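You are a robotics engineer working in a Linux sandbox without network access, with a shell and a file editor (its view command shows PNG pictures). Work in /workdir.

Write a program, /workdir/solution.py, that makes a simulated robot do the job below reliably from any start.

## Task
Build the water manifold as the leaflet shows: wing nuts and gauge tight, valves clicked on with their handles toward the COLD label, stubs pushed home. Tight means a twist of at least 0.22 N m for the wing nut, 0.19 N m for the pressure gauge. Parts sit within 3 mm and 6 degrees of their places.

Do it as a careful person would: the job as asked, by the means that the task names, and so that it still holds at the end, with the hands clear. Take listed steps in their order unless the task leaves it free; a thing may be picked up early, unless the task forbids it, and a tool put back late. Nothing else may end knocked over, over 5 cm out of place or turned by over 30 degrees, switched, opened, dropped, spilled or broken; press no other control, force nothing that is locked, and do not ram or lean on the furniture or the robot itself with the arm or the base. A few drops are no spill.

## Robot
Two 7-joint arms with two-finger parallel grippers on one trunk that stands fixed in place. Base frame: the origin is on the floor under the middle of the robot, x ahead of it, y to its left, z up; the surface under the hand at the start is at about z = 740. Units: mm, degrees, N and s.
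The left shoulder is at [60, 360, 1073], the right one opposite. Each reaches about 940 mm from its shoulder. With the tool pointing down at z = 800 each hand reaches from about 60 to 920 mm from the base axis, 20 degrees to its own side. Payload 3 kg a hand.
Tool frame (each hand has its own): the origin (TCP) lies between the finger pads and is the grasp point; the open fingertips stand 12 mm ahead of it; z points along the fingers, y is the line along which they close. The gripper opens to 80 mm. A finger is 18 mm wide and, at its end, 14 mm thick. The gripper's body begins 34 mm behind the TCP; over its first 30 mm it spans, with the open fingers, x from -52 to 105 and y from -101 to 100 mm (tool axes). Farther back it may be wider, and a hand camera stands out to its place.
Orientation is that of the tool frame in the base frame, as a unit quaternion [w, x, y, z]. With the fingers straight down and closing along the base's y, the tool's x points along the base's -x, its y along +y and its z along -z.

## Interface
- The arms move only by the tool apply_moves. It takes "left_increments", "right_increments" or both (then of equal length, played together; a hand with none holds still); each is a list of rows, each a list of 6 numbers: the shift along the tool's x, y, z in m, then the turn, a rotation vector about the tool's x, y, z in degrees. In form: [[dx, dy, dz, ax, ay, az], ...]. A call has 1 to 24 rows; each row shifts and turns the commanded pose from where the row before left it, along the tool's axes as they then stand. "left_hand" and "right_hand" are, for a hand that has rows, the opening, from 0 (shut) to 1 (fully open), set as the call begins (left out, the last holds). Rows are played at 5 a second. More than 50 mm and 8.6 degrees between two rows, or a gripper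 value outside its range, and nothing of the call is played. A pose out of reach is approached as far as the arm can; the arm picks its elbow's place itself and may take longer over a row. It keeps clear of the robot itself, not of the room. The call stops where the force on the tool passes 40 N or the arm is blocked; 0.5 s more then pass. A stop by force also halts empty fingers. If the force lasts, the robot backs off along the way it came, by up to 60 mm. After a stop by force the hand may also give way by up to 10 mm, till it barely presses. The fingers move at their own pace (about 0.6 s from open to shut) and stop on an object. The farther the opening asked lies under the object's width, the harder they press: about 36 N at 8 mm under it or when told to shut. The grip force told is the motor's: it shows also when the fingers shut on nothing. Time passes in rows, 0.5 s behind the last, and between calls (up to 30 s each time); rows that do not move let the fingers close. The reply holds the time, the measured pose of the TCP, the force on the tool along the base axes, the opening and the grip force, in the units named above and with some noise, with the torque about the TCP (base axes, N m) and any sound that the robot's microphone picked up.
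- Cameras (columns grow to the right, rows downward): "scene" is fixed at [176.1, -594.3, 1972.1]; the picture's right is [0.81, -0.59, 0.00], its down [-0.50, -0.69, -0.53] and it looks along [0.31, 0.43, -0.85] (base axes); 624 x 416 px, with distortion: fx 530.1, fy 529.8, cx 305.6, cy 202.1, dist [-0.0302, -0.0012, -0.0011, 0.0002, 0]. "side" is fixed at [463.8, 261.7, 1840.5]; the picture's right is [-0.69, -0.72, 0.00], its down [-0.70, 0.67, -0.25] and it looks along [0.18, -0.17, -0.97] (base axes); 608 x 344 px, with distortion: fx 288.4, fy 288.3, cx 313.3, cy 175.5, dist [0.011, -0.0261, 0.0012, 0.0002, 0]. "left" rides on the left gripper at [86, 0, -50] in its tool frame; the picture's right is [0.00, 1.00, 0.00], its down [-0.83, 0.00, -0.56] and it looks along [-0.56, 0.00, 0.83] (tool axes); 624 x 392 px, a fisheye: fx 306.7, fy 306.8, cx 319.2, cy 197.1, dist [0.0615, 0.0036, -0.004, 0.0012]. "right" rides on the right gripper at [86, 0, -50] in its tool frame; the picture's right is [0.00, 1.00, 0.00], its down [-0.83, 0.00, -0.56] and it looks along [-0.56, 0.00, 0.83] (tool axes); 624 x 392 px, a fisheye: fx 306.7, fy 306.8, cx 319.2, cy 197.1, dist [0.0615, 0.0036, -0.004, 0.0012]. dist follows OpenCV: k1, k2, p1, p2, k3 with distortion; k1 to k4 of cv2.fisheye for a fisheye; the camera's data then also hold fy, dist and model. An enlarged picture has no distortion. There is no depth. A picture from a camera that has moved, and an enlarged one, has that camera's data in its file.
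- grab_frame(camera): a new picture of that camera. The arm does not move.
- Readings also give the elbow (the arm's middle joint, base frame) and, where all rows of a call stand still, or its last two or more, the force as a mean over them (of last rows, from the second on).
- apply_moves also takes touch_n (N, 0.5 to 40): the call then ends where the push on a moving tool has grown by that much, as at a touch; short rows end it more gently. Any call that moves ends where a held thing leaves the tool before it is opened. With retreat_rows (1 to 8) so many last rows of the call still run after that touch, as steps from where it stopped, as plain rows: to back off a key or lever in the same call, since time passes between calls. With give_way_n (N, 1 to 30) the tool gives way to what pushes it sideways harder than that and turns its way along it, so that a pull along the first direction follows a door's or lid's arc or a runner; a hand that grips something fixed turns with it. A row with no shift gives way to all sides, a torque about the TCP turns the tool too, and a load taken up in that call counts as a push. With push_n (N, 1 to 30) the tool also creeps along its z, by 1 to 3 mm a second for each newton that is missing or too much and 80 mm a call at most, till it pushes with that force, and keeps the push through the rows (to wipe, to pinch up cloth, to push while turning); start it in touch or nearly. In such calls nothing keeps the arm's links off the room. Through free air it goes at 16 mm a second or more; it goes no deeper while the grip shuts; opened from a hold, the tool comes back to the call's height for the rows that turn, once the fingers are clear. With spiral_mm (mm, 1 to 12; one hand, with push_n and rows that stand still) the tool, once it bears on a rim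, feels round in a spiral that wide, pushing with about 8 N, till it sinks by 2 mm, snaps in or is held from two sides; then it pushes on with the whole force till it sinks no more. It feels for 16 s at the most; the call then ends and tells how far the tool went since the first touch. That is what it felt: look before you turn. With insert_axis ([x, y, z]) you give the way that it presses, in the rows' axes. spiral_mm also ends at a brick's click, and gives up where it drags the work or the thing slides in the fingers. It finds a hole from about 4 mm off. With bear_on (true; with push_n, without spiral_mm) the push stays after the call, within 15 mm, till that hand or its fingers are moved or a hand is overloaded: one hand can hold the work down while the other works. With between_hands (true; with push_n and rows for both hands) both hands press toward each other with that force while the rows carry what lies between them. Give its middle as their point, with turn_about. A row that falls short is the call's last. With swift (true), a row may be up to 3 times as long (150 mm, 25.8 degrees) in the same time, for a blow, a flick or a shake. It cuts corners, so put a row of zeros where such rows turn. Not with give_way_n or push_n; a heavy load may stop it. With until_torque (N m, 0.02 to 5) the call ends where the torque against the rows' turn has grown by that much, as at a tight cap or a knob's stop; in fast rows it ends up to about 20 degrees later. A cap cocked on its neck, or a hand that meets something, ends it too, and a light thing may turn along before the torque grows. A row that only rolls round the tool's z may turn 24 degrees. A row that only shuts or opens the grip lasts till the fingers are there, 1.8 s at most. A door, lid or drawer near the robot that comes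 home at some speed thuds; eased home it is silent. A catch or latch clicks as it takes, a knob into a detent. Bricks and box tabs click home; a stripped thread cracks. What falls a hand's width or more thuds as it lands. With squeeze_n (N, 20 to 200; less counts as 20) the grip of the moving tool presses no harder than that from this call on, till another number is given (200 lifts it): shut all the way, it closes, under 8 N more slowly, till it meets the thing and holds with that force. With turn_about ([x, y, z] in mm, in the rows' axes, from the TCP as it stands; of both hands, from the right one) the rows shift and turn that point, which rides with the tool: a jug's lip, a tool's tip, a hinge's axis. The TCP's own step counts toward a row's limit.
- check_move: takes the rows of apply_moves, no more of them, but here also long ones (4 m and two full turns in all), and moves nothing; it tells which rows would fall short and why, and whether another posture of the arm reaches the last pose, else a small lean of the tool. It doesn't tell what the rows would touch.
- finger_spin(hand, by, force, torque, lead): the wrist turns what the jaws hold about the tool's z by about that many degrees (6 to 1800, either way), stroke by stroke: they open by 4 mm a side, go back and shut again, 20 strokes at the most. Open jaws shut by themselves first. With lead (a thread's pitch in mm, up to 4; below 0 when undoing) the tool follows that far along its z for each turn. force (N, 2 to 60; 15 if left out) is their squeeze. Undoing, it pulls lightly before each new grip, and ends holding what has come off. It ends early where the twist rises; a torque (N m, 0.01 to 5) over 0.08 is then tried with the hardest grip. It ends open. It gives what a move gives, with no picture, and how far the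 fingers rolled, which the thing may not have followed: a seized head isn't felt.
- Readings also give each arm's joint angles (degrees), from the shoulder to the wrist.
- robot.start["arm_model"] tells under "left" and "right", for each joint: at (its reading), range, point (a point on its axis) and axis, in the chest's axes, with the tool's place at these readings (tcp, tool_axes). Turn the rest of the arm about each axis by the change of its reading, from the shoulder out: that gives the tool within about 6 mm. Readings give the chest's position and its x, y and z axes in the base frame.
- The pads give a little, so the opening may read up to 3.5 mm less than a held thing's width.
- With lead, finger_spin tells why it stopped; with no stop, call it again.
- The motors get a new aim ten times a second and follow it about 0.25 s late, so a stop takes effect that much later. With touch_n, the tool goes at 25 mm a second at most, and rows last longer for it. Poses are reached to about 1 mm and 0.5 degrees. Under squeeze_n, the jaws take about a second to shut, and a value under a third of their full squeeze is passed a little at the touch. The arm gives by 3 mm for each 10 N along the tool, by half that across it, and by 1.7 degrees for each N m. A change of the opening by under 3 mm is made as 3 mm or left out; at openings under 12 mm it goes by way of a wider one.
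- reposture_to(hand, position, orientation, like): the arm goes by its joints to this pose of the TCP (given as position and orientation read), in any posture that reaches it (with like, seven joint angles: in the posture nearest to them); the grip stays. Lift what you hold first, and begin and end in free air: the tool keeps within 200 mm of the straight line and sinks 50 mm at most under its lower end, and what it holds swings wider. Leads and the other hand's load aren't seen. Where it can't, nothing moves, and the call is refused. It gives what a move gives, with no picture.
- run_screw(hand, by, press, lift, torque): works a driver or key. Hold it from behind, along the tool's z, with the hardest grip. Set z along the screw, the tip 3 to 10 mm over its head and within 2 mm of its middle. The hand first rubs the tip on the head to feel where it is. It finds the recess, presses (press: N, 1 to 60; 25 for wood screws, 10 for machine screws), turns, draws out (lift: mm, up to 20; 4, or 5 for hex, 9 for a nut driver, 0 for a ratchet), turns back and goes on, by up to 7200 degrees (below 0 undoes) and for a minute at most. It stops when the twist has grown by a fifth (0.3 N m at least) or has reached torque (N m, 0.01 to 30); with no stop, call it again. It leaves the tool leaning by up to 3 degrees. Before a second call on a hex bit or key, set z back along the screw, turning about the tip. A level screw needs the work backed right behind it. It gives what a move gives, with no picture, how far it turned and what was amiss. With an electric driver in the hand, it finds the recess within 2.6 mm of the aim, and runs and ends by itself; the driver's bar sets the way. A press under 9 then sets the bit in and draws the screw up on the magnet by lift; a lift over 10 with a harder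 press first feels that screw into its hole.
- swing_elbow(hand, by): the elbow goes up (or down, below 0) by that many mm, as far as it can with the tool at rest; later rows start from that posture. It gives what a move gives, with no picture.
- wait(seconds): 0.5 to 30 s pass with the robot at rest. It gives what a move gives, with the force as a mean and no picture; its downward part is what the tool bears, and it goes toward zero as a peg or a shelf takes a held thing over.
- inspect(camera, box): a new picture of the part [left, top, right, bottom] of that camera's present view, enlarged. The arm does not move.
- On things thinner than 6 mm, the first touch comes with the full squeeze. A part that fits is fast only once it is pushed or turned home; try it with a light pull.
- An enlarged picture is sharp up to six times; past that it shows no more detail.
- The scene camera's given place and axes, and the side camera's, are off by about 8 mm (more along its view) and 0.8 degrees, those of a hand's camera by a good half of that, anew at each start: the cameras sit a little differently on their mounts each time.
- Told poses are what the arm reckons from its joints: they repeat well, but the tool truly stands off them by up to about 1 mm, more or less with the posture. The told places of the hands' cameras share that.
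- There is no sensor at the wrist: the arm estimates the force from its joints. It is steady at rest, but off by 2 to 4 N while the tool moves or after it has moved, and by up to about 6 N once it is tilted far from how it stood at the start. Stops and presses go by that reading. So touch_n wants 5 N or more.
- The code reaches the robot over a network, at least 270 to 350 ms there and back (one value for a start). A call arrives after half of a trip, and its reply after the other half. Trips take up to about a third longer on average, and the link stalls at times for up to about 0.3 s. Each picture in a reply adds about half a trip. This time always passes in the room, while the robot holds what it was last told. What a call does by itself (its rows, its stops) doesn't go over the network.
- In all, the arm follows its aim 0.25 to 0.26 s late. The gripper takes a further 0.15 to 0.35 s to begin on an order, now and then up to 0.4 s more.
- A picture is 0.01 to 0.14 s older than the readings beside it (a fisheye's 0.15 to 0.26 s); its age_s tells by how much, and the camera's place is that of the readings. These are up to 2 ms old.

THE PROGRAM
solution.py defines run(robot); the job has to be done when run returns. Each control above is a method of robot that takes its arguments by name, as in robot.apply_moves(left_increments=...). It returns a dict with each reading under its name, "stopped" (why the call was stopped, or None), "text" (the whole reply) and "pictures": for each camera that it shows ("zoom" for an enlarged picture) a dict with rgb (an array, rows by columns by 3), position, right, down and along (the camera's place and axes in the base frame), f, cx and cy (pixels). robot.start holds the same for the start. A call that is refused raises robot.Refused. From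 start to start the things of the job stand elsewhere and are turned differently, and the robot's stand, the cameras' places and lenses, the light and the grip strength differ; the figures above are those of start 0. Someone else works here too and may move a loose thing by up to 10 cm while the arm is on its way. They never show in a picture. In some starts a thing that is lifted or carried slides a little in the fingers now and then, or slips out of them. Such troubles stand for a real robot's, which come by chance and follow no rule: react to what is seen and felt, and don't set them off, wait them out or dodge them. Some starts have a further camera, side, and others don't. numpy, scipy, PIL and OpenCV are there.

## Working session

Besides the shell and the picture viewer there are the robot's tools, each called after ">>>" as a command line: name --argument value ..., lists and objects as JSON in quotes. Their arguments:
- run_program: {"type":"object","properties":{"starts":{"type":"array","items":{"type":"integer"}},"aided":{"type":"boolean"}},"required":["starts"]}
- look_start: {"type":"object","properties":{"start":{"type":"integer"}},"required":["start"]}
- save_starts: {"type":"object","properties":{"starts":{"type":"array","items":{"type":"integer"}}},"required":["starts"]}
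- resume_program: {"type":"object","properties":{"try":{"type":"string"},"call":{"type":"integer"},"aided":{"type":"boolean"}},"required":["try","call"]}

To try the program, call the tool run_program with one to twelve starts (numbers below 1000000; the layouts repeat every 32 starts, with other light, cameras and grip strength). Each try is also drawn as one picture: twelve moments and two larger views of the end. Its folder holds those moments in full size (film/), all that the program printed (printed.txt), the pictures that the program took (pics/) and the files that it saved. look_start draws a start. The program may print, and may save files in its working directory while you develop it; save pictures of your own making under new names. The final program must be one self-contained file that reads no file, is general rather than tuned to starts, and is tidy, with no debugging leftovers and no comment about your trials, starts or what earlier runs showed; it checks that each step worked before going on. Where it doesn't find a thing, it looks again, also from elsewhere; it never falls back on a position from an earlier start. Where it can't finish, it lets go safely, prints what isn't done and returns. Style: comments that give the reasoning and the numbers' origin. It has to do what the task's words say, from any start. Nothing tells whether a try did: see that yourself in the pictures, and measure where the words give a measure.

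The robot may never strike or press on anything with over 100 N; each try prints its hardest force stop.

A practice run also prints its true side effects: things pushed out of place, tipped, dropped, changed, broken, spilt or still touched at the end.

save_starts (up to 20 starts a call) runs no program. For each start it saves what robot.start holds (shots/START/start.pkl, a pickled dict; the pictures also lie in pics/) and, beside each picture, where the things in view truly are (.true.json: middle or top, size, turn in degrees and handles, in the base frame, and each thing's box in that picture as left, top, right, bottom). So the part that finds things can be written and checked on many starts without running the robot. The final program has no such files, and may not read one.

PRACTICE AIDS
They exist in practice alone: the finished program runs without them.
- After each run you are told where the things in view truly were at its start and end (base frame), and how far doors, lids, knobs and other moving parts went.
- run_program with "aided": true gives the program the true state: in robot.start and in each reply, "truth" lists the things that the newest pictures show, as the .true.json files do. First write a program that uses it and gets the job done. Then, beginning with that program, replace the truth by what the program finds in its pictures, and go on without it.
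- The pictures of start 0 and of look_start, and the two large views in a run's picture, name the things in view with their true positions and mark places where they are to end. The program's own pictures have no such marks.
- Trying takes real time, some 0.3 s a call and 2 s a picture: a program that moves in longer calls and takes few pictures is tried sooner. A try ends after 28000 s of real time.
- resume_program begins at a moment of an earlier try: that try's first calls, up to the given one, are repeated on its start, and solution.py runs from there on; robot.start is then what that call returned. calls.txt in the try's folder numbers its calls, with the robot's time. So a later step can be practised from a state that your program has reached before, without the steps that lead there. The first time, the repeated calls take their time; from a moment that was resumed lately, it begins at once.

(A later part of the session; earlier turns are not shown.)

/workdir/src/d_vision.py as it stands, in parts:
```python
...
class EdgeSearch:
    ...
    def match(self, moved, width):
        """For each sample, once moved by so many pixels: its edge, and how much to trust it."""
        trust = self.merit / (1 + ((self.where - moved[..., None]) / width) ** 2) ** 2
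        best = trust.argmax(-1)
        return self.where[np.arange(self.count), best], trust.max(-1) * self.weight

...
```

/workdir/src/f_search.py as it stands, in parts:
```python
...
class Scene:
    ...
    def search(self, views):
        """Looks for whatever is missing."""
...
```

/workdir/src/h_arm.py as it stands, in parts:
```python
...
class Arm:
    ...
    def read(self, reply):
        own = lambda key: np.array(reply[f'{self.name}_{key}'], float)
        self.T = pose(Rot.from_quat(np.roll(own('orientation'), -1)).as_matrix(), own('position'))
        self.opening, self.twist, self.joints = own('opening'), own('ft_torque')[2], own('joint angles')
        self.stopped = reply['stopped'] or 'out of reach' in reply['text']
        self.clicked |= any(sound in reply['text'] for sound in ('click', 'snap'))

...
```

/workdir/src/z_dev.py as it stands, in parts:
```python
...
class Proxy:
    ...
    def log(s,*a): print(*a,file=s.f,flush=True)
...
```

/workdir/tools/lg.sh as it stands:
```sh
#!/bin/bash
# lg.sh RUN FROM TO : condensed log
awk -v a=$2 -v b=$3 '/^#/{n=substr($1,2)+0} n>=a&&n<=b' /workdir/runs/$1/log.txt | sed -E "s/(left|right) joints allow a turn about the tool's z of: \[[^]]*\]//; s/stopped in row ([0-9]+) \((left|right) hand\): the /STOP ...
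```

>>> run_program --starts '[116,98,114,102]'

```text
start 116: the program ran to its end; ended at 1915 s after 800 calls; force stops 1, the hardest at 40 N; side effects: none; picture: runs/033_start116/film.png
truly, at the start (base frame, mm): manifold backboard middle [490.0, -24.0, 775.0], turned -33.0 degrees; cold manifold middle [728.0, 16.0, 761.0], turned -89.0 degrees; pipe stub middle [774.0, -193.0, 793.0], turned -73.0 degrees; pipe stub middle [801.0, -281.0, 793.0], turned -73.0 degrees; pipe stub middle [814.0, -325.0, 793.0], turned -73.0 degrees; hot manifold middle [838.0, 93.0, 761.0], turned -96.0 degrees; pipe stub middle [787.0, -237.0, 793.0], turned -73.0 degrees; pipe stub middle [828.0, -369.0, 793.0], turned -73.0 degrees; clamp strap middle [638.0, -499.0, 748.0], turned 52.0 degrees; clamp strap middle [532.0, -426.0, 748.0], turned 23.0 degrees; shutoff valve middle [506.0, 425.0, 753.0], turned 115.0 degrees; shutoff valve middle [574.0, 418.0, 751.0], turned 3.0 degrees; shutoff valve middle [462.0, 296.0, 763.0], turned 139.0 degrees; shutoff valve middle [663.0, 324.0, 751.0], turned 89.0 degrees; shutoff valve middle [393.0, 347.0, 751.0], turned -128.0 degrees; wing nut middle [884.0, -448.0, 749.0], turned -52.0 degrees
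truly, at the end (base frame, mm): manifold backboard middle [495.0, -24.0, 775.0], turned -34.0 degrees; cold manifold middle [482.0, -65.0, 785.0], turned -34.0 degrees; pipe stub middle [409.0, -17.0, 873.0], turned -90.0 degrees; pipe stub middle [451.0, -45.0, 873.0], turned -37.0 degrees; pipe stub middle [814.0, -325.0, 793.0], turned -73.0 degrees; hot manifold middle [529.0, 4.0, 785.0], turned -34.0 degrees; pipe stub middle [479.0, 39.0, 873.0], turned -40.0 degrees; pipe stub middle [561.0, -17.0, 873.0], turned -52.0 degrees; clamp strap middle [597.0, -92.0, 789.0], turned -34.0 degrees; clamp strap middle [395.0, 45.0, 789.0], turned 146.0 degrees; shutoff valve middle [490.0, -77.0, 820.0], turned -34.0 degrees; shutoff valve middle [447.0, -49.0, 820.0], turned -42.0 degrees; shutoff valve middle [406.0, -21.0, 820.0], turned -39.0 degrees; shutoff valve middle [475.0, 35.0, 820.0], turned -37.0 degrees; shutoff valve middle [557.0, -22.0, 820.0], turned -35.0 degrees; wing nut middle [596.0, -92.0, 808.0], turned 135.0 degrees
at call 74 t 201 Setback: the right hand was stopped on its way
at call 306 t 727 Setback: the gauge is not where it was
at call 461 t 1106 Setback: the red valve met something on its way down
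pull turned [1.7, -0.5, 0.0, -0.3, 0.9, 1.6]
pull plain [0.3, 0.3, -0.2, 0.0, 0.9, 1.1]
pull plain [0.5, 0.0, 0.5, 0.5, 1.9, 3.1]
hard press 930.7
pull plain [1.1, 0.3, 0.5, -0.4, 0.4, 0.6]
at call 723 t 1763 Setback: no way to bring the cold stub 3
at call 749 t 1810 Setback: no way to bring the cold stub 3
at call 775 t 1861 Setback: no way to bring the cold stub 3
at call 800 t 1914 ABORT no way to bring the cold stub 3
end t 1914 calls 800 setbacks 7 done 16/17

start 98: the program ran to its end; ended at 2025 s after 848 calls; force stops 0; side effects: none; picture: runs/033_start98/film.png
truly, at the start (base frame, mm): manifold backboard middle [593.0, 153.0, 775.0], turned -93.0 degrees; cold manifold middle [725.0, 210.0, 761.0], turned -91.0 degrees; pipe stub middle [695.0, -78.0, 793.0], turned -90.0 degrees; pipe stub middle [695.0, -170.0, 793.0], turned -90.0 degrees; pipe stub middle [695.0, -216.0, 793.0], turned -90.0 degrees; hot manifold middle [841.0, 167.0, 761.0], turned -86.0 degrees; pipe stub middle [695.0, -124.0, 793.0], turned -90.0 degrees; pipe stub middle [695.0, -262.0, 793.0], turned -90.0 degrees; clamp strap middle [817.0, -100.0, 748.0], turned -38.0 degrees; clamp strap middle [457.0, -113.0, 748.0], turned 11.0 degrees; shutoff valve middle [750.0, 466.0, 751.0], turned -112.0 degrees; shutoff valve middle [481.0, 420.0, 751.0], turned 100.0 degrees; shutoff valve middle [735.0, 521.0, 751.0], turned 86.0 degrees; shutoff valve middle [445.0, 344.0, 751.0], turned -42.0 degrees; shutoff valve middle [597.0, 403.0, 761.0], turned 55.0 degrees; wing nut middle [570.0, -125.0, 749.0], turned -140.0 degrees
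truly, at the end (base frame, mm): manifold backboard middle [594.0, 151.0, 775.0], turned -93.0 degrees; cold manifold middle [552.0, 141.0, 785.0], turned -93.0 degrees; pipe stub middle [557.0, 228.0, 873.0], turned -175.0 degrees; pipe stub middle [695.0, -170.0, 793.0], turned -90.0 degrees; pipe stub middle [555.0, 179.0, 873.0], turned -52.0 degrees; hot manifold middle [636.0, 137.0, 785.0], turned -93.0 degrees; pipe stub middle [639.0, 198.0, 873.0], turned -75.0 degrees; pipe stub middle [634.0, 98.0, 873.0], turned -61.0 degrees; clamp strap middle [588.0, 30.0, 789.0], turned -94.0 degrees; clamp strap middle [601.0, 272.0, 789.0], turned 87.0 degrees; shutoff valve middle [548.0, 179.0, 820.0], turned -95.0 degrees; shutoff valve middle [551.0, 228.0, 820.0], turned -92.0 degrees; shutoff valve middle [545.0, 129.0, 820.0], turned -97.0 degrees; shutoff valve middle [628.0, 99.0, 820.0], turned -93.0 degrees; shutoff valve middle [633.0, 199.0, 820.0], turned -93.0 degrees; wing nut middle [601.0, 273.0, 808.0], turned -85.0 degrees
at call 307 t 712 Setback: the left hand was stopped on its way
at call 348 t 808 Setback: the gauge is not where it was
at call 516 t 1233 Setback: the right hand was stopped on its way
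pull plain [-1.9, -3.5, -1.9, -2.5, 0.0, 0.4]
pull turned [0.8, -0.3, 0.1, -0.6, 1.1, -0.3]
pull plain [-1.8, -2.4, -3.2, -3.2, -3.2, -2.8]
hard press 930.5
at call 739 t 1786 Setback: the hot stub 2 does not go home
pull plain [-0.9, -0.7, -0.5, -0.1, 0.2, 0.1]
at call 797 t 1914 Setback: no way to bring the cold stub 3
at call 823 t 1970 Setback: no way to bring the cold stub 3
at call 848 t 2025 ABORT no way to bring the cold stub 3
end t 2025 calls 848 setbacks 7 done 16/17

start 114: the program ran to its end; ended at 1913 s after 794 calls; force stops 0; side effects: none; picture: runs/033_start114/film.png
truly, at the start (base frame, mm): manifold backboard middle [582.0, -64.0, 775.0], turned -98.0 degrees; cold manifold middle [793.0, -21.0, 761.0], turned -87.0 degrees; pipe stub middle [764.0, -267.0, 793.0], turned -87.0 degrees; pipe stub middle [768.0, -359.0, 793.0], turned -87.0 degrees; pipe stub middle [771.0, -405.0, 793.0], turned -87.0 degrees; hot manifold middle [857.0, -9.0, 761.0], turned -93.0 degrees; pipe stub middle [766.0, -313.0, 793.0], turned -87.0 degrees; pipe stub middle [773.0, -450.0, 793.0], turned -87.0 degrees; clamp strap middle [729.0, -48.0, 748.0], turned 167.0 degrees; clamp strap middle [895.0, -324.0, 748.0], turned -171.0 degrees; shutoff valve middle [605.0, 384.0, 763.0], turned 60.0 degrees; shutoff valve middle [734.0, 356.0, 751.0], turned 159.0 degrees; shutoff valve middle [851.0, 220.0, 751.0], turned 146.0 degrees; shutoff valve middle [563.0, 271.0, 753.0], turned -26.0 degrees; shutoff valve middle [677.0, 428.0, 751.0], turned 83.0 degrees; wing nut middle [672.0, -455.0, 749.0], turned 113.0 degrees
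truly, at the end (base frame, mm): manifold backboard middle [581.0, -61.0, 775.0], turned -98.0 degrees; cold manifold middle [538.0, -67.0, 785.0], turned -98.0 degrees; pipe stub middle [551.0, 19.0, 873.0], turned -62.0 degrees; pipe stub middle [543.0, -31.0, 873.0], turned -55.0 degrees; pipe stub middle [770.0, -405.0, 793.0], turned -87.0 degrees; hot manifold middle [621.0, -78.0, 785.0], turned -98.0 degrees; pipe stub middle [630.0, -17.0, 873.0], turned -131.0 degrees; pipe stub middle [615.0, -116.0, 873.0], turned -58.0 degrees; clamp strap middle [599.0, 60.0, 789.0], turned 82.0 degrees; clamp strap middle [564.0, -181.0, 789.0], turned -98.0 degrees; shutoff valve middle [530.0, -79.0, 820.0], turned -100.0 degrees; shutoff valve middle [545.0, 20.0, 820.0], turned -100.0 degrees; shutoff valve middle [537.0, -30.0, 820.0], turned -96.0 degrees; shutoff valve middle [624.0, -16.0, 820.0], turned -99.0 degrees; shutoff valve middle [610.0, -115.0, 820.0], turned -99.0 degrees; wing nut middle [564.0, -182.0, 808.0], turned 152.0 degrees
pull turned [-2.1, -1.3, -0.7, -1.8, -0.7, 0.1]
pull plain [-1.1, -1.1, -2.4, -2.3, -0.5, -0.3]
pull plain [-1.2, -0.5, -1.4, -1.9, -0.5, -2.7]
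hard press 930.2
pull plain [-2.2, -2.5, -2.5, -3.0, -0.5, -1.1]
at call 641 t 1521 Setback: no way to bring the cold stub 3
at call 667 t 1570 Setback: no way to bring the cold stub 3
at call 693 t 1646 Setback: no way to bring the cold stub 3
at call 718 t 1716 Setback: no way to bring the cold stub 3
at call 743 t 1788 Setback: no way to bring the cold stub 3
at call 768 t 1840 Setback: no way to bring the cold stub 3
at call 794 t 1912 ABORT no way to bring the cold stub 3
end t 1912 calls 794 setbacks 7 done 16/17

start 102: the program ran to its end; ended at 1980 s after 829 calls; force stops 0; side effects: none; picture: runs/033_start102/film.png
truly, at the start (base frame, mm): manifold backboard middle [646.0, -16.0, 775.0], turned -95.0 degrees; cold manifold middle [795.0, 5.0, 761.0], turned -89.0 degrees; pipe stub middle [740.0, -271.0, 793.0], turned -91.0 degrees; pipe stub middle [738.0, -363.0, 793.0], turned -91.0 degrees; pipe stub middle [737.0, -409.0, 793.0], turned -91.0 degrees; hot manifold middle [866.0, -96.0, 761.0], turned -98.0 degrees; pipe stub middle [739.0, -317.0, 793.0], turned -91.0 degrees; pipe stub middle [736.0, -455.0, 793.0], turned -91.0 degrees; clamp strap middle [506.0, -417.0, 748.0], turned -87.0 degrees; clamp strap middle [486.0, -227.0, 748.0], turned 172.0 degrees; shutoff valve middle [608.0, 435.0, 757.0], turned 36.0 degrees; shutoff valve middle [491.0, 16.0, 751.0], turned 99.0 degrees; shutoff valve middle [651.0, 202.0, 758.0], turned -81.0 degrees; shutoff valve middle [502.0, 355.0, 751.0], turned -93.0 degrees; shutoff valve middle [769.0, 399.0, 751.0], turned 79.0 degrees; wing nut middle [595.0, -237.0, 749.0], turned -88.0 degrees
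truly, at the end (base frame, mm): manifold backboard middle [646.0, -17.0, 775.0], turned -95.0 degrees; cold manifold middle [603.0, -26.0, 785.0], turned -95.0 degrees; pipe stub middle [610.0, 60.0, 873.0], turned -62.0 degrees; pipe stub middle [607.0, 10.0, 873.0], turned -56.0 degrees; pipe stub middle [737.0, -409.0, 793.0], turned -91.0 degrees; hot manifold middle [687.0, -34.0, 785.0], turned -95.0 degrees; pipe stub middle [693.0, 28.0, 873.0], turned -143.0 degrees; pipe stub middle [684.0, -71.0, 873.0], turned -53.0 degrees; clamp strap middle [635.0, -139.0, 789.0], turned -95.0 degrees; clamp strap middle [656.0, 104.0, 789.0], turned -95.0 degrees; shutoff valve middle [596.0, -39.0, 820.0], turned -93.0 degrees; shutoff valve middle [605.0, 61.0, 820.0], turned -95.0 degrees; shutoff valve middle [601.0, 11.0, 820.0], turned -95.0 degrees; shutoff valve middle [687.0, 29.0, 820.0], turned -95.0 degrees; shutoff valve middle [678.0, -71.0, 820.0], turned -96.0 degrees; wing nut middle [656.0, 104.0, 808.0], turned -106.0 degrees
at call 32 t 100 Setback: the left hand was stopped on its way
at call 307 t 739 Setback: the right hand was stopped on its way
at call 463 t 1118 Setback: the blue valve met something on its way down
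at call 508 t 1234 Setback: the right hand was stopped on its way
pull turned [-0.7, -2.8, -2.7, -0.2, 0.1, -0.3]
pull plain [0.3, -0.6, -1.8, -1.8, -1.5, -1.4]
pull plain [-2.3, -1.7, -1.9, -0.9, 0.2, 1.6]
hard press 930.3
pull plain [-0.6, 0.5, -1.2, -1.2, 0.4, -0.8]
at call 777 t 1875 Setback: no way to bring the cold stub 3
at call 803 t 1922 Setback: no way to bring the cold stub 3
at call 829 t 1979 ABORT no way to bring the cold stub 3
end t 1979 calls 829 setbacks 7 done 16/17
```

```bash
cd /workdir; for x in "116 70 76" "116 296 307" "116 455 464" "102 28 35" "102 303 309"; do set -- $x; echo "--- $x"; Q=1 tools/lg.sh 033_start$1 $2 $3 | cut -c1-260; done
```

```text
--- 116 70 76
#70 t 192.7 r n18 d602 a94 hand: 1.0 p [ 637.1 -500.5 827.3] F [-1 -0.3 1.2] Mz -0.08 o 80.0 q [-6, 29, -8, 118, 7, 33, 19] 
== see_loose @70 t 193 right 
 fit strap (10, 5) q 0.79 [-0.4 0.4 0.6 -0.1 0 0 ]
 fit strap (6, 3) q 0.79 [ 0 0 0.9 -0.1 -0.1 0 ]
 fit strap (6, 3) q 0.79 [-0.4 0.4 0.9 -0.1 -0.1 0 ]
#72 t 198.4 r n7 d75 a0 touch_n: 8, hand: 0.42 p [ 639.3 -499.6 754 ] F [ 0.8 -1.2 2.2] Mz 0.00 o 33.6 q [-6, 39, -6, 114, 8, 27, 19] 
#73 t 199.8 r n1 d0 a0 hand: 0.0 p [ 639.3 -499.6 754.1] F [-0.3 -0.7 4.1] Mz 0.02 o 23.6 q [-7, 39, -6, 115, 8, 27, 19] 
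== insert @73 t 200 right strap at [ 639.2 -499.2 749 ] lean 0/0 to [597.3 -90 782.9] strap at the inlet end cost 1.7
#74 t 201.1 r n16 d488 a94 p [ 639.3 -498.7 828.3] F [-0.7 -1.7 1.1] Mz -0.08 o 0.0 q [-5, 29, -8, 117, 6, 34, 20] STOP3 held thing left the tool
!! SETBACK the right hand was stopped on its way
== free_hand @74 t 201 left
#75 t 202.3 l n1 d0 a0 hand: 0.4 p [ 419.3 559.4 1050 ] F [-1.3 -0.1 0.1] Mz 0.07 o 32.4 q [-16, -23, -13, 145, -6, 57, -24] 
#76 t 203.6 l n2 d0 a0 p [ 419.4 559.4 1050 ] F [-1.4 0 0 ] Mz 0.07 o 32.4 q [-16, -23, -13, 145, -6, 57, -24] 
== free_hand @76 t 204 right
--- 116 296 307
#296 cpu 1.3 t 703.8 r n7 d197 a43 hand: 1.0 p [659.7 93.2 844.7] F [-0.3 -0.8 2.2] Mz 0.16 o 80.0 q [9, 57, 30, 78, 20, 48, -100] 
== see_loose @296 t 704 right 
 fit gauge (10, 5) q 0.47 [0 -1 0.5 0.1 -0.2 1.3]
 fit gauge (6, 3) q 0.47 [ 0 0 0.6 0.1 -0.2 0.4]
 fit gauge (6, 3) q 0.47 [0 -1 0.6 0.1 -0.2 1.5]
#298 t 709.5 r n7 d60 a2 touch_n: 8, hand: 0.39 p [658.9 92.3 785.6] F [-0.2 0.2 2.6] Mz 0.01 o 31.2 q [9, 64, 30, 75, 19, 46, -104] 
#299 t 710.9 r n1 d0 a0 hand: 0.0 p [659 92.3 785.7] F [0.2 0.3 2.8] Mz 0.02 o 20.4 q [9, 64, 30, 75, 19, 46, -104] 
== set_down @299 t 711 right gauge at [659.7 93 766.9] lean 40/50 to [ 624.5 -334.4 765 ] bench cost 13.3
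#300 t 715.3 r n18 d528 a97 p [ 622.4 -342 839.9] F [ 0.4 0.7 -2.5] Mz -0.11 o 20.4 q [30, 37, -18, 108, -38, 66, -41] 
 fit gauge (3, 2) q 0.51 [-0.5 0.3 0.5 -0.4 0.2 0.1]
 fit gauge (6, 3) q 0.51 [-0.5 0.3 0.5 -0.2 1.1 0.2]
#302 t 720.7 r n7 d79 a0 touch_n: 8 p [ 623.3 -341.3 764.5] F [ 0.7 -0.5 -1.8] Mz -0.17 o 20.4 q [30, 46, -17, 104, -37, 61, -38] STOP7 force
#303 t 721.9 r n1 d0 a0 hand: 0.39 p [ 623.4 -341.3 764.6] F [ 0.6 -0.6 -1 ] Mz -0.17 o 31.2 q [30, 46, -17, 104, -37, 61, -38] 
#304 t 723.8 r n5 d69 a0 p [ 622.8 -341.3 833.4] F [ 0.8 1 -1.8] Mz -0.07 o 31.2 q [31, 38, -18, 108, -37, 65, -41] 
== pick @304 t 724 right gauge at [ 621.2 -349.6 760.2] lean 36/30 to [ 537.3 -101.9 799.2] gauge cost 4.7
#305 t 727.3 r n12 d27 a86 hand: 1.0 p [ 618.2 -365.5 838.2] F [-0.6 -0.6 2 ] Mz 0.05 o 79.8 q [-33, 28, 26, 124, 42, 38, -125] 
== see_loose @305 t 727 right 
 fit gauge (10, 5) q 0.15 [ -1.2 -15.7 -6 -19.9 2.9 -0.8]
 fit gauge (10, 5) q 0.06 [ 2 13.9 -17.1 -1.7 1.3 -2.4]
 fit gauge (10, 5) q 0.10 [ 6.1 21.8 -14.9 33.9 -8.6 -5.1]
 fit gauge (10, 5) q 0.11 [ -2 15.6 -15 8.3 4.6 9.7]
!! SETBACK the gauge is not where it was
== free_hand @306 t 727 left
#307 t 730.0 l n1 d0 a0 hand: 0.82 p [ 420.1 559.8 1049.8] F [ 0.1 -1.1 0.3] Mz 0.02 o 65.6 q [-11, -23, -18, 145, -8, 57, -23] 
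--- 116 455 464
#455 t 1094.3 l n11 d314 a38 hand: 1.0 p [379.3 362.6 829.5] F [-1.2 -0.6 0.6] Mz -0.12 o 80.0 q [7, 1, -5, 160, -16, 36, -16] 
== see_loose @455 t 1094 left 
 fit red valve (10, 5) q 0.56 [ 0.7 -0.2 -0.8 -0.5 -2.2 0.6]
 fit red valve (6, 3) q 0.40 [-1.4 1 2.8 7.1 4.5 -0.4]
 fit red valve (6, 3) q 0.44 [-0.1 -0.4 -1.1 9.2 -6 0.7]
 fit red valve (6, 3) q 0.40 [ 0 0.1 0 1 -0.6 0 ]
 fit red valve (6, 3) q 0.16 [-0.3 -0.4 0 4.3 -2.7 0.3]
 fit red valve (6, 3) q 0.23 [-0.3 -0.4 -0.3 -4.8 3.2 -0.5]
 fit red valve (6, 3) q 0.14 [-0.2 -0.2 0.7 5.9 -3.7 0.4]
 fit red valve (6, 3) q 0.53 [0 0 -0.2 0.1 0 -0.1]
 fit red valve (6, 3) q 0.53 [ 0.7 -0.2 -0.2 0.1 0 0.5]
#457 cpu 1.2 t 1101.0 l n7 d71 a0 touch_n: 8, hand: 0.42 p [380.1 362.5 759.1] F [-1.1 -1 2.4] Mz -0.11 o 33.8 q [7, 16, -6, 157, -19, 24, -13] 
#458 t 1102.4 l n1 d0 a0 hand: 0.0 p [380.1 362.5 759.2] F [-0.7 -1.3 2.3] Mz -0.10 o 23.4 q [7, 16, -6, 157, -19, 24, -13] 
== set_down @458 t 1102 left red valve at [394 347.4 751.1] lean 18/18 to [408.1 235.4 753.9] bench cost 11.4
#459 t 1104.6 l n7 d187 a13 p [362 251.7 834.4] F [ 0 1 -0.4] Mz -0.14 o 23.4 q [15, 1, 5, 158, 0, 39, 0] 
 fit red valve (3, 2) q 0.29 [-0.3 0.1 0.2 0.7 0.6 -0.1]
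 fit red valve (6, 3) q 0.29 [-0.3 0.2 0.1 2.4 -0.1 -0.1]
 fit red valve (10, 5) q 0.29 [-0.3 0.1 0 2 0.1 -0.1]
 fit red valve (10, 5) q 0.31 [ 2.2 -0.5 6.7 3.4 -18 -2.1]
 fit red valve (10, 5) q 0.36 [-0.5 -0.1 -5.5 -6.3 24.7 -3.2]
#461 t 1106.5 l n8 d79 a15 touch_n: 8 p [361.4 250.7 831.6] F [-0.9 -1.2 1.4] Mz -0.12 o 0.0 q [17, 2, 6, 158, -20, 41, 24] STOP3 held thing left the tool
!! SETBACK the red valve met something on its way down
== free_hand @461 t 1106 left
#462 t 1107.9 l n3 d0 a0 p [361.4 250.7 831.6] F [-0.8 -1.4 1.2] Mz -0.16 o 0.0 q [17, 2, 6, 158, -20, 41, 24] 
#463 t 1109.3 l n1 d0 a0 hand: 0.12 p [361.4 250.7 831.6] F [-0.8 -1.4 1.2] Mz -0.16 o 10.0 q [17, 2, 6, 158, -20, 41, 24] 
#464 t 1111.1 l n5 d55 a0 p [361 250.5 886.3] F [-0.8 -1.3 0.1] Mz -0.32 o 10.0 q [18, -8, 7, 158, -14, 50, 19] 
== free_hand @464 t 1111 right
--- 102 28 35
#28 t 90.2 l n20 d683 a25 hand: 1.0 p [791.8 38.1 830.7] F [-1.7 -1.8 -2.3] Mz 0.14 o 79.9 q [25, 57, -1, 71, -8, 39, 31] 
== see_loose @28 t 90 left 
 fit cold manifold (10, 5) q 0.69 [-1.5 -0.4 0.5 0.1 0.1 0.1]
 fit cold manifold (6, 3) q 0.61 [-0.2 0.1 0.2 0.1 0 0.1]
 fit cold manifold (6, 3) q 0.69 [0 0 0.9 0 -0.1 0 ]
 fit cold manifold (6, 3) q 0.69 [-1.5 -0.4 0.9 0 -0.1 0 ]
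#30 t 95.6 l n6 d49 a1 touch_n: 8, hand: 0.28 p [793.3 42.4 785.6] F [ 1.5 -1.6 0.6] Mz 0.22 o 23.2 q [25, 62, -2, 68, -8, 36, 31] 
#31 t 97.0 l n1 d0 a0 hand: 0.0 p [793.1 42.2 785.8] F [-1.2 -0.6 0.8] Mz 0.11 o 12.2 q [26, 62, -2, 68, -8, 37, 32] 
== insert @31 t 97 left cold manifold at [794 4 761.9] lean 15/15 to [604.4 -13.1 764.2] cold manifold cost 5.3
#32 t 99.6 l n10 d269 a6 p [658.5 20.7 880.8] F [ 0.3 1.4 -2.1] Mz -0.10 o 0.0 q [32, 32, -2, 106, -12, 29, 37] STOP8 held thing left the tool
!! SETBACK the left hand was stopped on its way
== free_hand @32 t 100 left
#33 t 101.1 l n3 d0 a0 p [658.5 20.7 880.7] F [ 0.7 1.1 -2.3] Mz -0.08 o 0.0 q [32, 32, -2, 106, -12, 29, 37] 
#34 t 102.5 l n1 d0 a0 hand: 0.12 p [658.5 20.8 880.7] F [ 0.6 1.1 -2.3] Mz -0.09 o 10.0 q [32, 32, -2, 106, -12, 29, 37] 
#35 t 103.8 l n2 d0 a0 p [658.5 20.8 880.7] F [ 0.7 1.1 -2.4] Mz -0.07 o 10.0 q [32, 32, -2, 106, -12, 29, 37] 
== free_hand @35 t 104 right
--- 102 303 309
#303 cpu 1.0 t 730.7 r n10 d339 a37 hand: 1.0 p [474 153.7 830.6] F [1.8 2.6 0.2] Mz 0.26 o 79.7 q [29, 41, 25, 101, -23, 44, -77] 
== see_loose @303 t 731 right 
 fit gauge (10, 5) q 0.60 [ 0.5 -0.2 0.7 -0.2 -0.3 -0.7]
 fit gauge (6, 3) q 0.60 [0 0 1 -0.1 -0.3 -0.3]
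 fit gauge (6, 3) q 0.60 [ 0.5 -0.2 1.1 -0.1 -0.2 -0.7]
#305 t 735.5 r n6 d47 a0 touch_n: 8, hand: 0.75 p [475.3 153.3 783.7] F [ 0.7 0.6 -1.6] Mz 0.28 o 59.7 q [30, 46, 22, 99, -26, 40, -76] 
#306 t 737.4 r n1 d0 a0 hand: 0.0 p [475.3 153.3 783.8] F [ 0.4 0.5 -1.6] Mz 0.30 o 49.1 q [30, 46, 22, 99, -26, 40, -76] 
== insert @306 t 737 right gauge at [475.3 152.7 767.3] lean 0/0 to [597.4 -92.3 798.5] gauge cost 0.5
#307 t 739.1 r n12 d354 a27 p [483.1 135.1 858.1] F [ 1.7 0.6 -0.8] Mz 0.30 o 0.0 q [26, 36, 26, 104, -22, 45, -78] STOP4 held thing left the tool
!! SETBACK the right hand was stopped on its way
== free_hand @307 t 739 left
#308 t 740.5 l n1 d0 a0 hand: 0.82 p [ 419.7 560 1050.3] F [-1.6 -1.4 -1.7] Mz 0.09 o 65.6 q [-11, -24, -18, 145, -8, 57, -23] 
#309 t 741.8 l n2 d0 a0 p [ 419.7 560 1050.3] F [-1.7 -1.5 -1.7] Mz 0.09 o 65.6 q [-11, -24, -18, 145, -8, 57, -23] 
== free_hand @309 t 742 right
```

```bash
cd /workdir && cat /tmp/move1.txt | awk '{s="";for(i=9;i<=NF;i++) if($i~/[STVD]/) s=s" "$i; if($2=="OK") print $1,$2,$4,$6,$8,s; else print}' | cut -c1-260; cut -d'[' -f1 /tmp/trouble1.txt | cut -c1-60 | paste - <(grep -o "\[.*" /tmp/trouble1.txt | head -0); grep -o "^[0-9]* [A-Z]* t [0-9]*\|\['.*" /tmp/trouble1.txt | cut -c1-400
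```

```text
0 OK 26 16 2.1 
1 OK 27 15 1.7  DRAGrs59/12/o0
2 OK 30 22 2.6  rn5/5*V lg1/55*T
3 OK 25 13 1.6 
4 OK 27 17 2.0  rn25/25*V
5 OK 27 19 2.8 
6 OK 29 24 3.8  rn10/10*V lv3/5*T lv23/8*T
7 OK 28 17 2.6  rs5/5*S lv15/14*T
8 OK 24 14 1.5 
9 OK 29 22 3.2  lv10/20*T
10 OK 30 50 8.9  ls5/5*S lg35/25*T
11 OK 27 39 5.2  rs10/10*S
12 OK 25 19 2.1 
13 OK 28 21 2.6  DRAGln60/20/o70
14 OK 24 15 2.3 
15 OK 29 21 2.9  rn20/20*V
16 OK 28 22 3.1  rn10/10*V
17 OK 29 22 2.7 
18 OK 32 27 3.2  rn15/15*V
19 OK 26 17 2.8  lv10/4*T lv1/5*T
20 OK 28 21 3.1  rg45/45*T lv17/19*T
21 OK 26 16 2.0  rn20/20*V rn10/10*V lv1/3*T
22 OK 30 27 3.4  rs0/0*S
23 OK 28 22 3.3  rn0/0*SV
24 OK 26 20 2.8  rn10/10*V
25 OK 26 14 1.7  rs20/20*S
26 OK 28 19 2.5  rn0/0*V rn5/5*V lv0/5*T
27 OK 26 18 2.6  rn10/10*V
28 OK 29 20 3.6  rn15/15*V rn0/0*V
29 OK 26 17 2.0  rn15/15*V
30 OK 27 21 2.8  rn0/0*V rv18/15*T
31 OK 27 22 3.3 
Traceback (most recent call last):	
  File "/workdir/tools/fake.py", line 212, in go	
    try: J.run()	
         ~~~~~^^	
  File "/tmp/lib_9683.py", line 1655, in run	
    self.do(seats)	
    ~~~~~~~^^^^^^^	
  File "/tmp/lib_9683.py", line 1673, in do	
    if not self.advance(seats):	
           ~~~~~~~~~~~~^^^^^^^	
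  File "/tmp/lib_9683.py", line 1694, in advance	
    self.bring(seats)	
    ~~~~~~~~~~^^^^^^^	
  File "/tmp/lib_9683.py", line 1707, in bring	
    move = self.pick(planner, move)	
  File "/workdir/tools/fake.py", line 208, in logged	
    m=pick(pl,m);w='%s%s:%d/%d%s'%(m.arm.name	
                                   ^^^^^	
AttributeError: 'NoneType' object has no attribute 'arm'	
0 FAIL t 93 calls 41 pics 23 real 18 minres 21 lman:0/0 lman	
Setback: the red valve is not where it was	
1 OK t 1251 calls 549 pics 118 real 156 minres 14 rman:10/9 	
Setback: the right hand was stopped on its way	
Setback: no way to bring the strap at the inlet end	
Setback: no way to bring the strap at the inlet end	
Setback: no way to bring the strap at the inlet end	
Setback: no way to bring the strap at the inlet end	
Setback: no way to bring the strap at the inlet end	
Setback: no way to bring the strap at the inlet end	
Setback: no way to bring the strap at the inlet end	
Setback: no way to bring the strap at the inlet end	
Not done: strap at the inlet end, wing nut at the closed end	
2 FAIL t 590 calls 243 pics 103 real 164 minres 26 lman:0/0 	
Setback: the strap met something over its seat	
Setback: no way to bring the strap at the inlet end	
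Setback: no way to bring the strap at the inlet end	
Setback: no way to bring the strap at the inlet end	
Setback: no way to bring the strap at the inlet end	
Setback: no way to bring the strap at the inlet end	
Setback: no way to bring the strap at the inlet end	
Setback: no way to bring the strap at the inlet end	
Setback: no way to bring the strap at the inlet end	
Not done: strap at the inlet end, wing nut at the closed end	
3 FAIL t 632 calls 249 pics 105 real 194 minres 21 lman:0/0 	
Setback: the wing nut at the closed end does not sit right	
Setback: the board is not where it was	
4 OK t 1390 calls 605 pics 135 real 188 minres 14 rman:15/15	
Setback: the board is not where it was	
Setback: the wing nut is not where it was	
5 OK t 1336 calls 581 pics 128 real 180 minres 15 rman:0/0 l	
Setback: the board is not where it was	
Setback: the board is not where it was	
Setback: the right hand was stopped on its way	
Setback: the right hand was stopped on its way	
6 OK t 1501 calls 637 pics 147 real 230 minres 16 lman:15/14	
7 OK t 1271 calls 552 pics 119 real 170 minres 15 lman:0/0 l	
Setback: the right hand was stopped on its way	
Setback: no way to bring the strap at the inlet end	
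Setback: no way to bring the strap at the inlet end	
Setback: no way to bring the strap at the inlet end	
Setback: no way to bring the strap at the inlet end	
Setback: no way to bring the strap at the inlet end	
Setback: no way to bring the strap at the inlet end	
Setback: no way to bring the strap at the inlet end	
Setback: no way to bring the strap at the inlet end	
Not done: strap at the inlet end, wing nut at the closed end	
8 FAIL t 622 calls 246 pics 103 real 186 minres 17 lman:0/0 	
Setback: the blue valve is not where it was	
9 OK t 1246 calls 544 pics 116 real 152 minres 13 lman:0/0 r	
Setback: the left hand was stopped on its way	
Setback: the left hand was stopped on its way	
Setback: the right hand was stopped on its way	
Setback: the left hand was stopped on its way	
Setback: the left hand was stopped on its way	
10 OK t 1571 calls 666 pics 159 real 245 minres 16 lman:15/1	
Setback: the right hand was stopped on its way	
11 OK t 1300 calls 553 pics 118 real 160 minres 15 rman:0/0 	
0 FAIL t 93
['(moved strap)']
1 OK t 1251
['(slid strap)', '(slid wing nut)', '(moved gauge)', '(slid gauge)', '(moved red valve)', '(slid red valve)', '(slid blue stub)']
2 FAIL t 590
['(slid strap)', '(slid strap)', '(dropped strap)', '(moved board)', '(moved wing nut)']
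3 FAIL t 632
['(slid strap)', '(slid strap)', 'touch load-cold manifold', 'touch load-cold manifold', 'FELL strap 51', '(moved board)', '(moved wing nut)']
4 OK t 1390
['(slid strap)', 'FELL wing nut 73', '(moved blue valve)', '(slid gauge)', '(moved board)', '(slid blue stub)']
5 OK t 1336
['(slid cold manifold)', '(slid cold manifold)', '(moved wing nut)', '(slid wing nut)', '(moved wing nut)', '(slid red valve)']
6 OK t 1501
['(moved board)', '(moved board)', '(slid strap)', '(slid wing nut)', '(dropped gauge)', '(dropped blue valve)', '(slid red valve)', '(slid red valve)']
7 OK t 1271
['(slid blue stub)', '(slid blue stub)', '(slid red stub)']
8 FAIL t 622
['(moved board)', '(dropped strap)', '(moved board)']
9 OK t 1246
['(slid hot manifold)', '(moved board)', '(slid red valve)', '(moved blue valve)']
10 OK t 1571
['(slid hot manifold)', '(moved red valve)', '(slid strap)', '(slid strap)', 'COLLISION hand-gauge [459. 210. 782.]', 'OPEN INTO hand-gauge', 'COLLISION hand-gauge [459. 210. 782.]', '(moved board)', '(dropped gauge)', 'COLLISION hand-gauge [440. -93. 783.]', 'OPEN INTO hand-gauge', 'COLLISION hand-gauge [439. -93. 783.]', '(slid blue valve)', '(slid blue stub)', '(slid blue stub)']
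11 OK t 1300
['(moved strap)', '(slid wing nut)', '(slid wing nut)', '(slid wing nut)', '(slid gauge)', '(moved red valve)', '(slid red valve)', '(dropped blue valve)', '(slid blue valve)', '(slid blue stub)']
```

```bash
cd /workdir && python3 - <<'E'
import re,glob
for r in sorted(glob.glob('runs/02[7-9]_*')+glob.glob('runs/03[1-3]_*')):
    try: L=open(r+'/log.txt').read().split('\n')
    except: continue
    tg=None;lifts=0;kind=''
    for i,l in enumerate(L):
        m=re.match(r'== (insert|set_down) @(\d+) t (\d+) \S+ (.*?) at (\[.*?\]) .* to (\[.*?\])',l)
        if m: tg=float(m[3]);lifts+=1;kind=m[4];src=m[5];dst=m[6];what=m[1]
        if 'left the tool' in l or 'slipped' in l:
            t=float(re.search(r' t (\S+)',l)[1]);p=re.search(r' p (\[.*?\])',l)[1]
            j=next((j for j in range(i,len(L)) if L[j].startswith('    missing')),None)
            found=[x.strip() for x in L[j-26:j] if x.startswith('    '+kind+' [')] if j else []
            print(r[5:],'lift',lifts,what,kind,'from',src,'to',dst,'dt %.1f'%(t-tg),'at',p,re.search(r'row \d+',l)[0],re.findall(r'heard.*',l),'\n      ',found)
    print(r,'lifts',lifts)
E
```

```text
027_start0 lift 1 insert cold manifold from [542.7  60.7 762. ] to [632.9  64.6 764.1] dt 1.8 at [552.6  71.6 828.8] row 4 [] 
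       ['cold manifold [553.1  59.1 761.7] tilt 0']
027_start0 lift 8 set_down wing nut from [ 516.4 -285.2  749.4] to [ 563.7 -199.8  748.9] dt 1.9 at [ 558.3 -216.7  827.7] row 7 [] 
       ['wing nut [670.6 188.3 809.1] tilt 0', 'wing nut [ 589.8 -205.2  748.2] tilt 121']
runs/027_start0 lifts 8
027_start44 lift 13 set_down blue valve from [482.3 161.9 751.1] to [434.5   1.  740.2] dt 4.0 at [449.   64.4 865. ] row 19 [] 
       ['blue valve [619.3  95.1 820.1] tilt 0', 'blue valve [819.3 277.  750.8] tilt 92', 'blue valve [462.3  44.7 751.3] tilt 92']
runs/027_start44 lifts 16
027_start45 lift 15 set_down blue valve from [635.4 149.9 751.7] to [764.5 119.  740.2] dt 1.7 at [655.4 151.8 834.8] row 3 [] 
       ['blue valve [639.7 152.2 751.7] tilt 92', 'blue valve [557.4  48.2 820.5] tilt 0', 'blue valve [486.4 291.9 751.8] tilt 92']
runs/027_start45 lifts 17
runs/027_start5 lifts 22
runs/028_start0 lifts 5
runs/028_start10 lifts 0
runs/028_start18 lifts 0
runs/028_start5 lifts 1
runs/031_start72 lifts 5
runs/031_start74 lifts 29
runs/031_start84 lifts 13
runs/031_start93 lifts 5
runs/032_start105 lifts 27
runs/032_start72 lifts 23
runs/032_start84 lifts 22
runs/032_start93 lifts 26
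033_start102 lift 1 insert cold manifold from [794.    4.  761.9] to [604.4 -13.1 764.2] dt 2.6 at [658.5  20.7 880.8] row 8 [] 
       ['cold manifold [701.3  -8.8 795.9] tilt 1']
033_start102 lift 10 insert gauge from [475.3 152.7 767.3] to [597.4 -92.3 798.5] dt 2.1 at [483.1 135.1 858.1] row 4 [] 
       ['gauge [469.3 148.5 766.5] tilt 0']
033_start102 lift 19 insert blue valve from [425.5 210.6 768.6] to [606.1  10.5 792.6] dt 1.1 at [430.7 212.9 867.3] row 4 [] 
       ['blue valve [605.1  60.5 820.4] tilt 0', 'blue valve [608.1 434.1 758.7] tilt 75', 'blue valve [432.9 216.7 768.1] tilt 0']
runs/033_start102 lifts 31
runs/033_start114 lifts 29
033_start116 lift 4 insert strap from [ 639.2 -499.2  749. ] to [597.3 -90.  782.9] dt 1.1 at [ 639.3 -498.7  828.3] row 3 [] 
       ['strap [394.6  45.4 789.4] tilt 0', 'strap [ 629.4 -505.7  748.4] tilt 0']
033_start116 lift 17 set_down red valve from [394.  347.4 751.1] to [408.1 235.4 753.9] dt 4.5 at [361.4 250.7 831.6] row 3 [] 
       ['red valve [475.5  34.8 820.4] tilt 0', 'red valve [393.1 320.2 751.7] tilt 92']
runs/033_start116 lifts 29
033_start98 lift 9 set_down gauge from [626.7 342.2 775.8] to [453.  532.5 765. ] dt 1.7 at [624.4 355.  879.8] row 4 [] 
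       ['gauge [640.4 358.4 775.8] tilt 131']
033_start98 lift 19 set_down red valve from [439.1 330.4 751.5] to [384.8 317.8 740.2] dt 2.3 at [400.8 320.5 857.8] row 10 [] 
       ['red valve [634.5 199.4 820.6] tilt 0', 'red valve [396.2 338.6 751.4] tilt 92']
runs/033_start98 lifts 31
```

```bash
cd /workdir && grep -h "fit .* (3, 2)" runs/03[1-3]_*/log.txt | wc -l;  for r in runs/03[1-3]_*; do awk -v r=$r '/^== (insert|set_down)/{w=$2" "$3; first=1} /fit .*\(3, 2\)/{l=$0; getline; m=$0; split(m,a,"["); split(a[2],b," "); if (b[1]^2+b[2]^2+b[3]^2>6 || b[4]^2+b[5]^2+b[6]^2>20) print r,w,first,m; first=0}' $r/log.txt; done | cut -c6-150
```

```text
426
031_start72 insert @44 1       fit hot manifold (6, 3) q 0.68 e 0.00 [-3.7 -0.3 -2.  -1.8  3.5  2.8]
031_start74 set_down @98 1       fit strap (6, 3) q 0.32 e 0.00 [-3.3 -1.4  0.4 -1.   1.7 -0.6]
031_start74 insert @416 1       fit blue valve (6, 3) q 0.39 e 0.00 [-1.7  1.9  0.6 -1.4 -1.8 -1.1]
031_start74 insert @450 0       fit blue valve (6, 3) q 0.44 e 0.00 [ 2.   1.2 -2.8 -0.7  0.8 -0.4]
031_start74 set_down @465 1       fit red valve (6, 3) q 0.26 e 0.00 [ 1.4 -0.5  0.4 -3.4 -3.8  0.1]
031_start74 set_down @508 1       fit blue valve (6, 3) q 0.33 e 0.00 [-0.8  2.   1.   4.8  4.3 -0.2]
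031_start74 insert @531 1       fit blue valve (6, 3) q 0.49 e 0.00 [ 1.9  2.3 -1.8 -2.9  1.8  2. ]
031_start74 insert @615 1       fit red stub (6, 3) q 0.64 e 0.00 [-0.4 -2.5  1.2 -0.   0.2 -4.1]
031_start74 insert @615 0       fit red stub (6, 3) q 0.66 e 0.00 [ 1.1 -2.9  2.3  2.   0.6 -1.3]
031_start84 insert @42 1       fit hot manifold (6, 3) q 0.69 e 0.00 [-0.5  0.2 -3.1  1.7  1.6  0.3]
031_start84 set_down @184 1       fit wing nut (6, 3) q 0.49 e 0.00 [ 0.5 -1.9 -0.3 -2.3 -2.4  7.8]
031_start84 insert @354 1       fit red valve (6, 3) q 0.47 e 0.00 [ 0.7  1.3 -2.1  0.1 -0.1  1.6]
031_start84 set_down @369 1       fit red valve (6, 3) q 0.35 e 0.00 [ 1.7  0.5  0.5 -3.5  2.9  0.4]
032_start105 set_down @69 1       fit strap (6, 3) q 0.79 e 0.00 [ 2.9 -0.1  0.8 -0.   0.2  0.4]
032_start105 set_down @302 1       fit blue valve (6, 3) q 0.67 e 0.00 [ 1.2 -0.5 -0.2 -1.4  5.4 -0.5]
032_start105 insert @349 1       fit blue valve (6, 3) q 0.49 e 0.00 [ 0.3 -1.9 -2.6 -0.1 -0.1  1.2]
032_start105 insert @372 1       fit red valve (6, 3) q 0.44 e 0.00 [-2.5  1.2  0.6 -0.7 -2.8  2. ]
032_start105 insert @372 0       fit red valve (6, 3) q 0.43 e 0.00 [-2.1  0.9  1.1 -1.  -2.6  2.3]
032_start105 insert @410 1       fit red valve (6, 3) q 0.46 e 0.00 [ 2.3 -0.9 -2.7 -0.2  0.7 -1.8]
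032_start105 insert @410 0       fit red valve (6, 3) q 0.44 e 0.00 [-4.   1.5  3.8 -0.9 -3.2  4.1]
032_start105 insert @448 0       fit blue valve (6, 3) q 0.48 e 0.00 [-0.2  2.5  4.2 -1.6  0.2 -1.1]
032_start72 insert @44 1       fit hot manifold (6, 3) q 0.68 e 0.00 [-2.9 -0.4 -2.1 -1.7  3.1  2.5]
032_start72 insert @351 1       fit red valve (6, 3) q 0.45 e 0.00 [ 2.1  1.5  0.8 -1.1  2.   2. ]
032_start72 insert @445 1       fit blue valve (6, 3) q 0.45 e 0.00 [-0.4  0.2 -3.  -0.   1.3  1.1]
032_start72 insert @586 0       fit blue stub (6, 3) q 0.67 e 0.00 [-0.3 -0.2  0.2  0.2  0.   5.7]
032_start84 insert @42 1       fit hot manifold (6, 3) q 0.69 e 0.00 [-1.3 -0.9 -3.4  1.4  1.8 -0.3]
032_start84 set_down @198 1       fit wing nut (6, 3) q 0.51 e 0.00 [ 0.3 -1.9  0.  -3.3 -3.2  8.8]
032_start84 insert @364 1       fit red valve (6, 3) q 0.47 e 0.00 [ 0.4  1.  -2.2  0.3 -0.2  0.1]
032_start84 set_down @387 1       fit red valve (6, 3) q 0.38 e 0.00 [ 0.4 -0.7  2.   4.1  2.8  1.2]
032_start84 insert @406 1       fit red valve (6, 3) q 0.46 e 0.00 [ 1.   1.9 -2.2 -0.1  0.8 -3.4]
032_start84 insert @406 0       fit red valve (6, 3) q 0.44 e 0.00 [ 0.9  1.4 -2.5 -0.2  0.2 -4.1]
032_start84 set_down @421 1       fit blue valve (6, 3) q 0.43 e 0.00 [ 1.1  2.5 -2.1 -0.4  0.3 -0.4]
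032_start84 insert @440 1       fit blue valve (6, 3) q 0.42 e 0.00 [ 1.6  1.3 -2.1  0.1  0.6  0.3]
032_start84 insert @440 0       fit blue valve (6, 3) q 0.44 e 0.00 [ 1.5  0.8 -2.5 -0.2  0.1 -0. ]
032_start84 insert @472 1       fit blue valve (6, 3) q 0.46 e 0.00 [ 1.4  1.1 -2.1  0.3 -0.  -0.6]
032_start84 set_down @593 1       fit blue valve (6, 3) q 0.64 e 0.00 [ 0.4  0.7  0.1 -7.1 -8.8  2.7]
032_start93 set_down @162 1       fit wing nut (6, 3) q 0.39 e 0.00 [-1.8  0.4 -1.  -5.4  5.3  8.3]
032_start93 insert @362 1       fit blue valve (6, 3) q 0.47 e 0.00 [ 1.7  1.  -2.7 -0.5  0.7  1.2]
032_start93 insert @362 0       fit blue valve (6, 3) q 0.44 e 0.00 [ 1.9  1.  -2.8 -0.4  0.7 -0.5]
032_start93 set_down @377 1       fit blue valve (6, 3) q 0.37 e 0.00 [-1.9 -0.5  0.7 -0.3  6.9  0.4]
032_start93 insert @397 1       fit blue valve (6, 3) q 0.45 e 0.00 [ 1.7 -0.8 -2.   0.2  0.4  1. ]
032_start93 set_down @412 1       fit blue valve (6, 3) q 0.36 e 0.00 [-0.2  0.4  0.9  4.6 -0.8 -1.5]
032_start93 insert @561 1       fit blue stub (6, 3) q 0.66 e 0.00 [-0.7  0.8  0.5 -0.5 -0.1 -4.6]
033_start102 insert @102 1       fit strap (6, 3) q 0.78 e 0.00 [-0.8  0.5 -1.7  0.4  4.8  0.2]
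033_start102 insert @413 1       fit red valve (6, 3) q 0.48 e 0.00 [ 2.3  1.2 -2.7 -0.5  0.6  0.7]
033_start102 insert @413 0       fit red valve (6, 3) q 0.46 e 0.00 [-2.3 -1.   1.2  1.2 -2.5  2.5]
033_start102 set_down @427 1       fit blue valve (6, 3) q 0.28 e 0.00 [ 4.3  1.9 -3.9  4.2 -4.3 -0.5]
033_start102 insert @445 1       fit blue valve (6, 3) q 0.48 e 0.00 [-2.1 -0.5  2.1  1.  -2.6  0.7]
033_start102 insert @445 0       fit blue valve (6, 3) q 0.47 e 0.00 [-1.9 -1.   2.4  0.9 -1.9  2.1]
033_start102 set_down @460 1       fit blue valve (6, 3) q 0.15 e 0.00 [ 1.4 -0.4 -1.  -8.6  0.3 -0.1]
033_start102 insert @540 0       fit blue valve (6, 3) q 0.44 e 0.00 [-1.9  1.7  3.5 -1.2 -1.2 -3.8]
033_start102 insert @649 1       fit red valve (6, 3) q 0.44 e 0.00 [ 2.1  1.2 -3.4 -0.6  0.9 -3. ]
033_start114 set_down @57 1       fit strap (6, 3) q 0.69 e 0.00 [ 2.9  1.5  0.4  0.3 -0.2 -0.4]
033_start114 set_down @80 1       fit strap (6, 3) q 0.60 e 0.00 [-3.6  0.7  0.2 -0.5 -1.   0.7]
033_start114 set_down @101 1       fit wing nut (6, 3) q 0.48 e 0.00 [ 0.2 -0.8  0.2  5.2  6.7 -1. ]
033_start114 insert @378 1       fit blue valve (6, 3) q 0.46 e 0.00 [ 2.2  1.1 -3.   0.1  0.7  1.3]
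033_start114 insert @378 0       fit blue valve (6, 3) q 0.45 e 0.00 [ 1.6  0.6 -2.6 -0.3 -0.1 -0.4]
033_start114 insert @411 0       fit red valve (6, 3) q 0.43 e 0.00 [-3.  -1.1  3.8  1.  -1.9  2.5]
033_start114 insert @444 1       fit blue valve (6, 3) q 0.45 e 0.00 [ 2.1  0.7 -3.1 -0.7 -0.   0. ]
033_start114 insert @478 1       fit blue valve (6, 3) q 0.51 e 0.00 [-0.4 -0.3 -1.1  0.5 -0.2  8.2]
033_start114 insert @511 1       fit red valve (6, 3) q 0.46 e 0.00 [ 1.6  0.8 -2.8 -0.   0.2 -0.1]
033_start114 insert @511 0       fit red valve (6, 3) q 0.43 e 0.00 [-2.1 -0.8  1.   1.  -2.6  1.5]
033_start116 insert @48 1       fit hot manifold (6, 3) q 0.67 e 0.00 [-2.3  0.8 -7.8  4.2  4.8  0.1]
033_start116 insert @402 1       fit red valve (6, 3) q 0.46 e 0.00 [ 0.5  1.6 -2.1 -0.7  0.6  0.1]
033_start116 insert @402 0       fit red valve (6, 3) q 0.45 e 0.00 [ 0.7  1.  -2.2 -0.2  0.2  0.3]
033_start116 set_down @421 1       fit blue valve (6, 3) q 0.39 e 0.00 [ 1.3 -0.1 -1.   4.8 -1.  -0.4]
033_start116 insert @443 1       fit blue valve (6, 3) q 0.43 e 0.00 [-0.5 -2.4  2.1  3.1 -0.2  3.3]
033_start116 insert @542 1       fit blue valve (6, 3) q 0.44 e 0.00 [ 1.7  1.5 -2.7  0.2  0.4 -3.7]
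033_start116 insert @652 0       fit red stub (6, 3) q 0.71 e 0.00 [-0.1  0.4 -0.6 -0.5 -0.1 -4.9]
033_start116 insert @674 0       fit blue stub (6, 3) q 0.71 e 0.00 [-0.2 -2.3  1.6  1.8  0.1  0.5]
033_start98 set_down @433 1       fit blue valve (6, 3) q 0.35 e 0.00 [-0.2 -0.9  0.6 -4.9  0.8 -0.9]
033_start98 insert @488 1       fit red valve (6, 3) q 0.46 e 0.00 [ 1.7  1.2 -2.3 -0.3  1.   1. ]
033_start98 set_down @506 1       fit red valve (6, 3) q 0.32 e 0.00 [-3.2 -1.5  1.2 -0.7  1.3  0. ]
033_start98 insert @563 1       fit red valve (6, 3) q 0.46 e 0.00 [ 1.8  0.7 -2.1 -1.1  1.2 -1.4]
033_start98 insert @672 0       fit blue stub (6, 3) q 0.67 e 0.00 [-0.6 -1.   0.8  0.5 -0.3 -8.2]
033_start98 insert @778 1       fit blue stub (6, 3) q 0.62 e 0.00 [-0.8 -2.3  2.1  0.5 -0.1  6.3]
```

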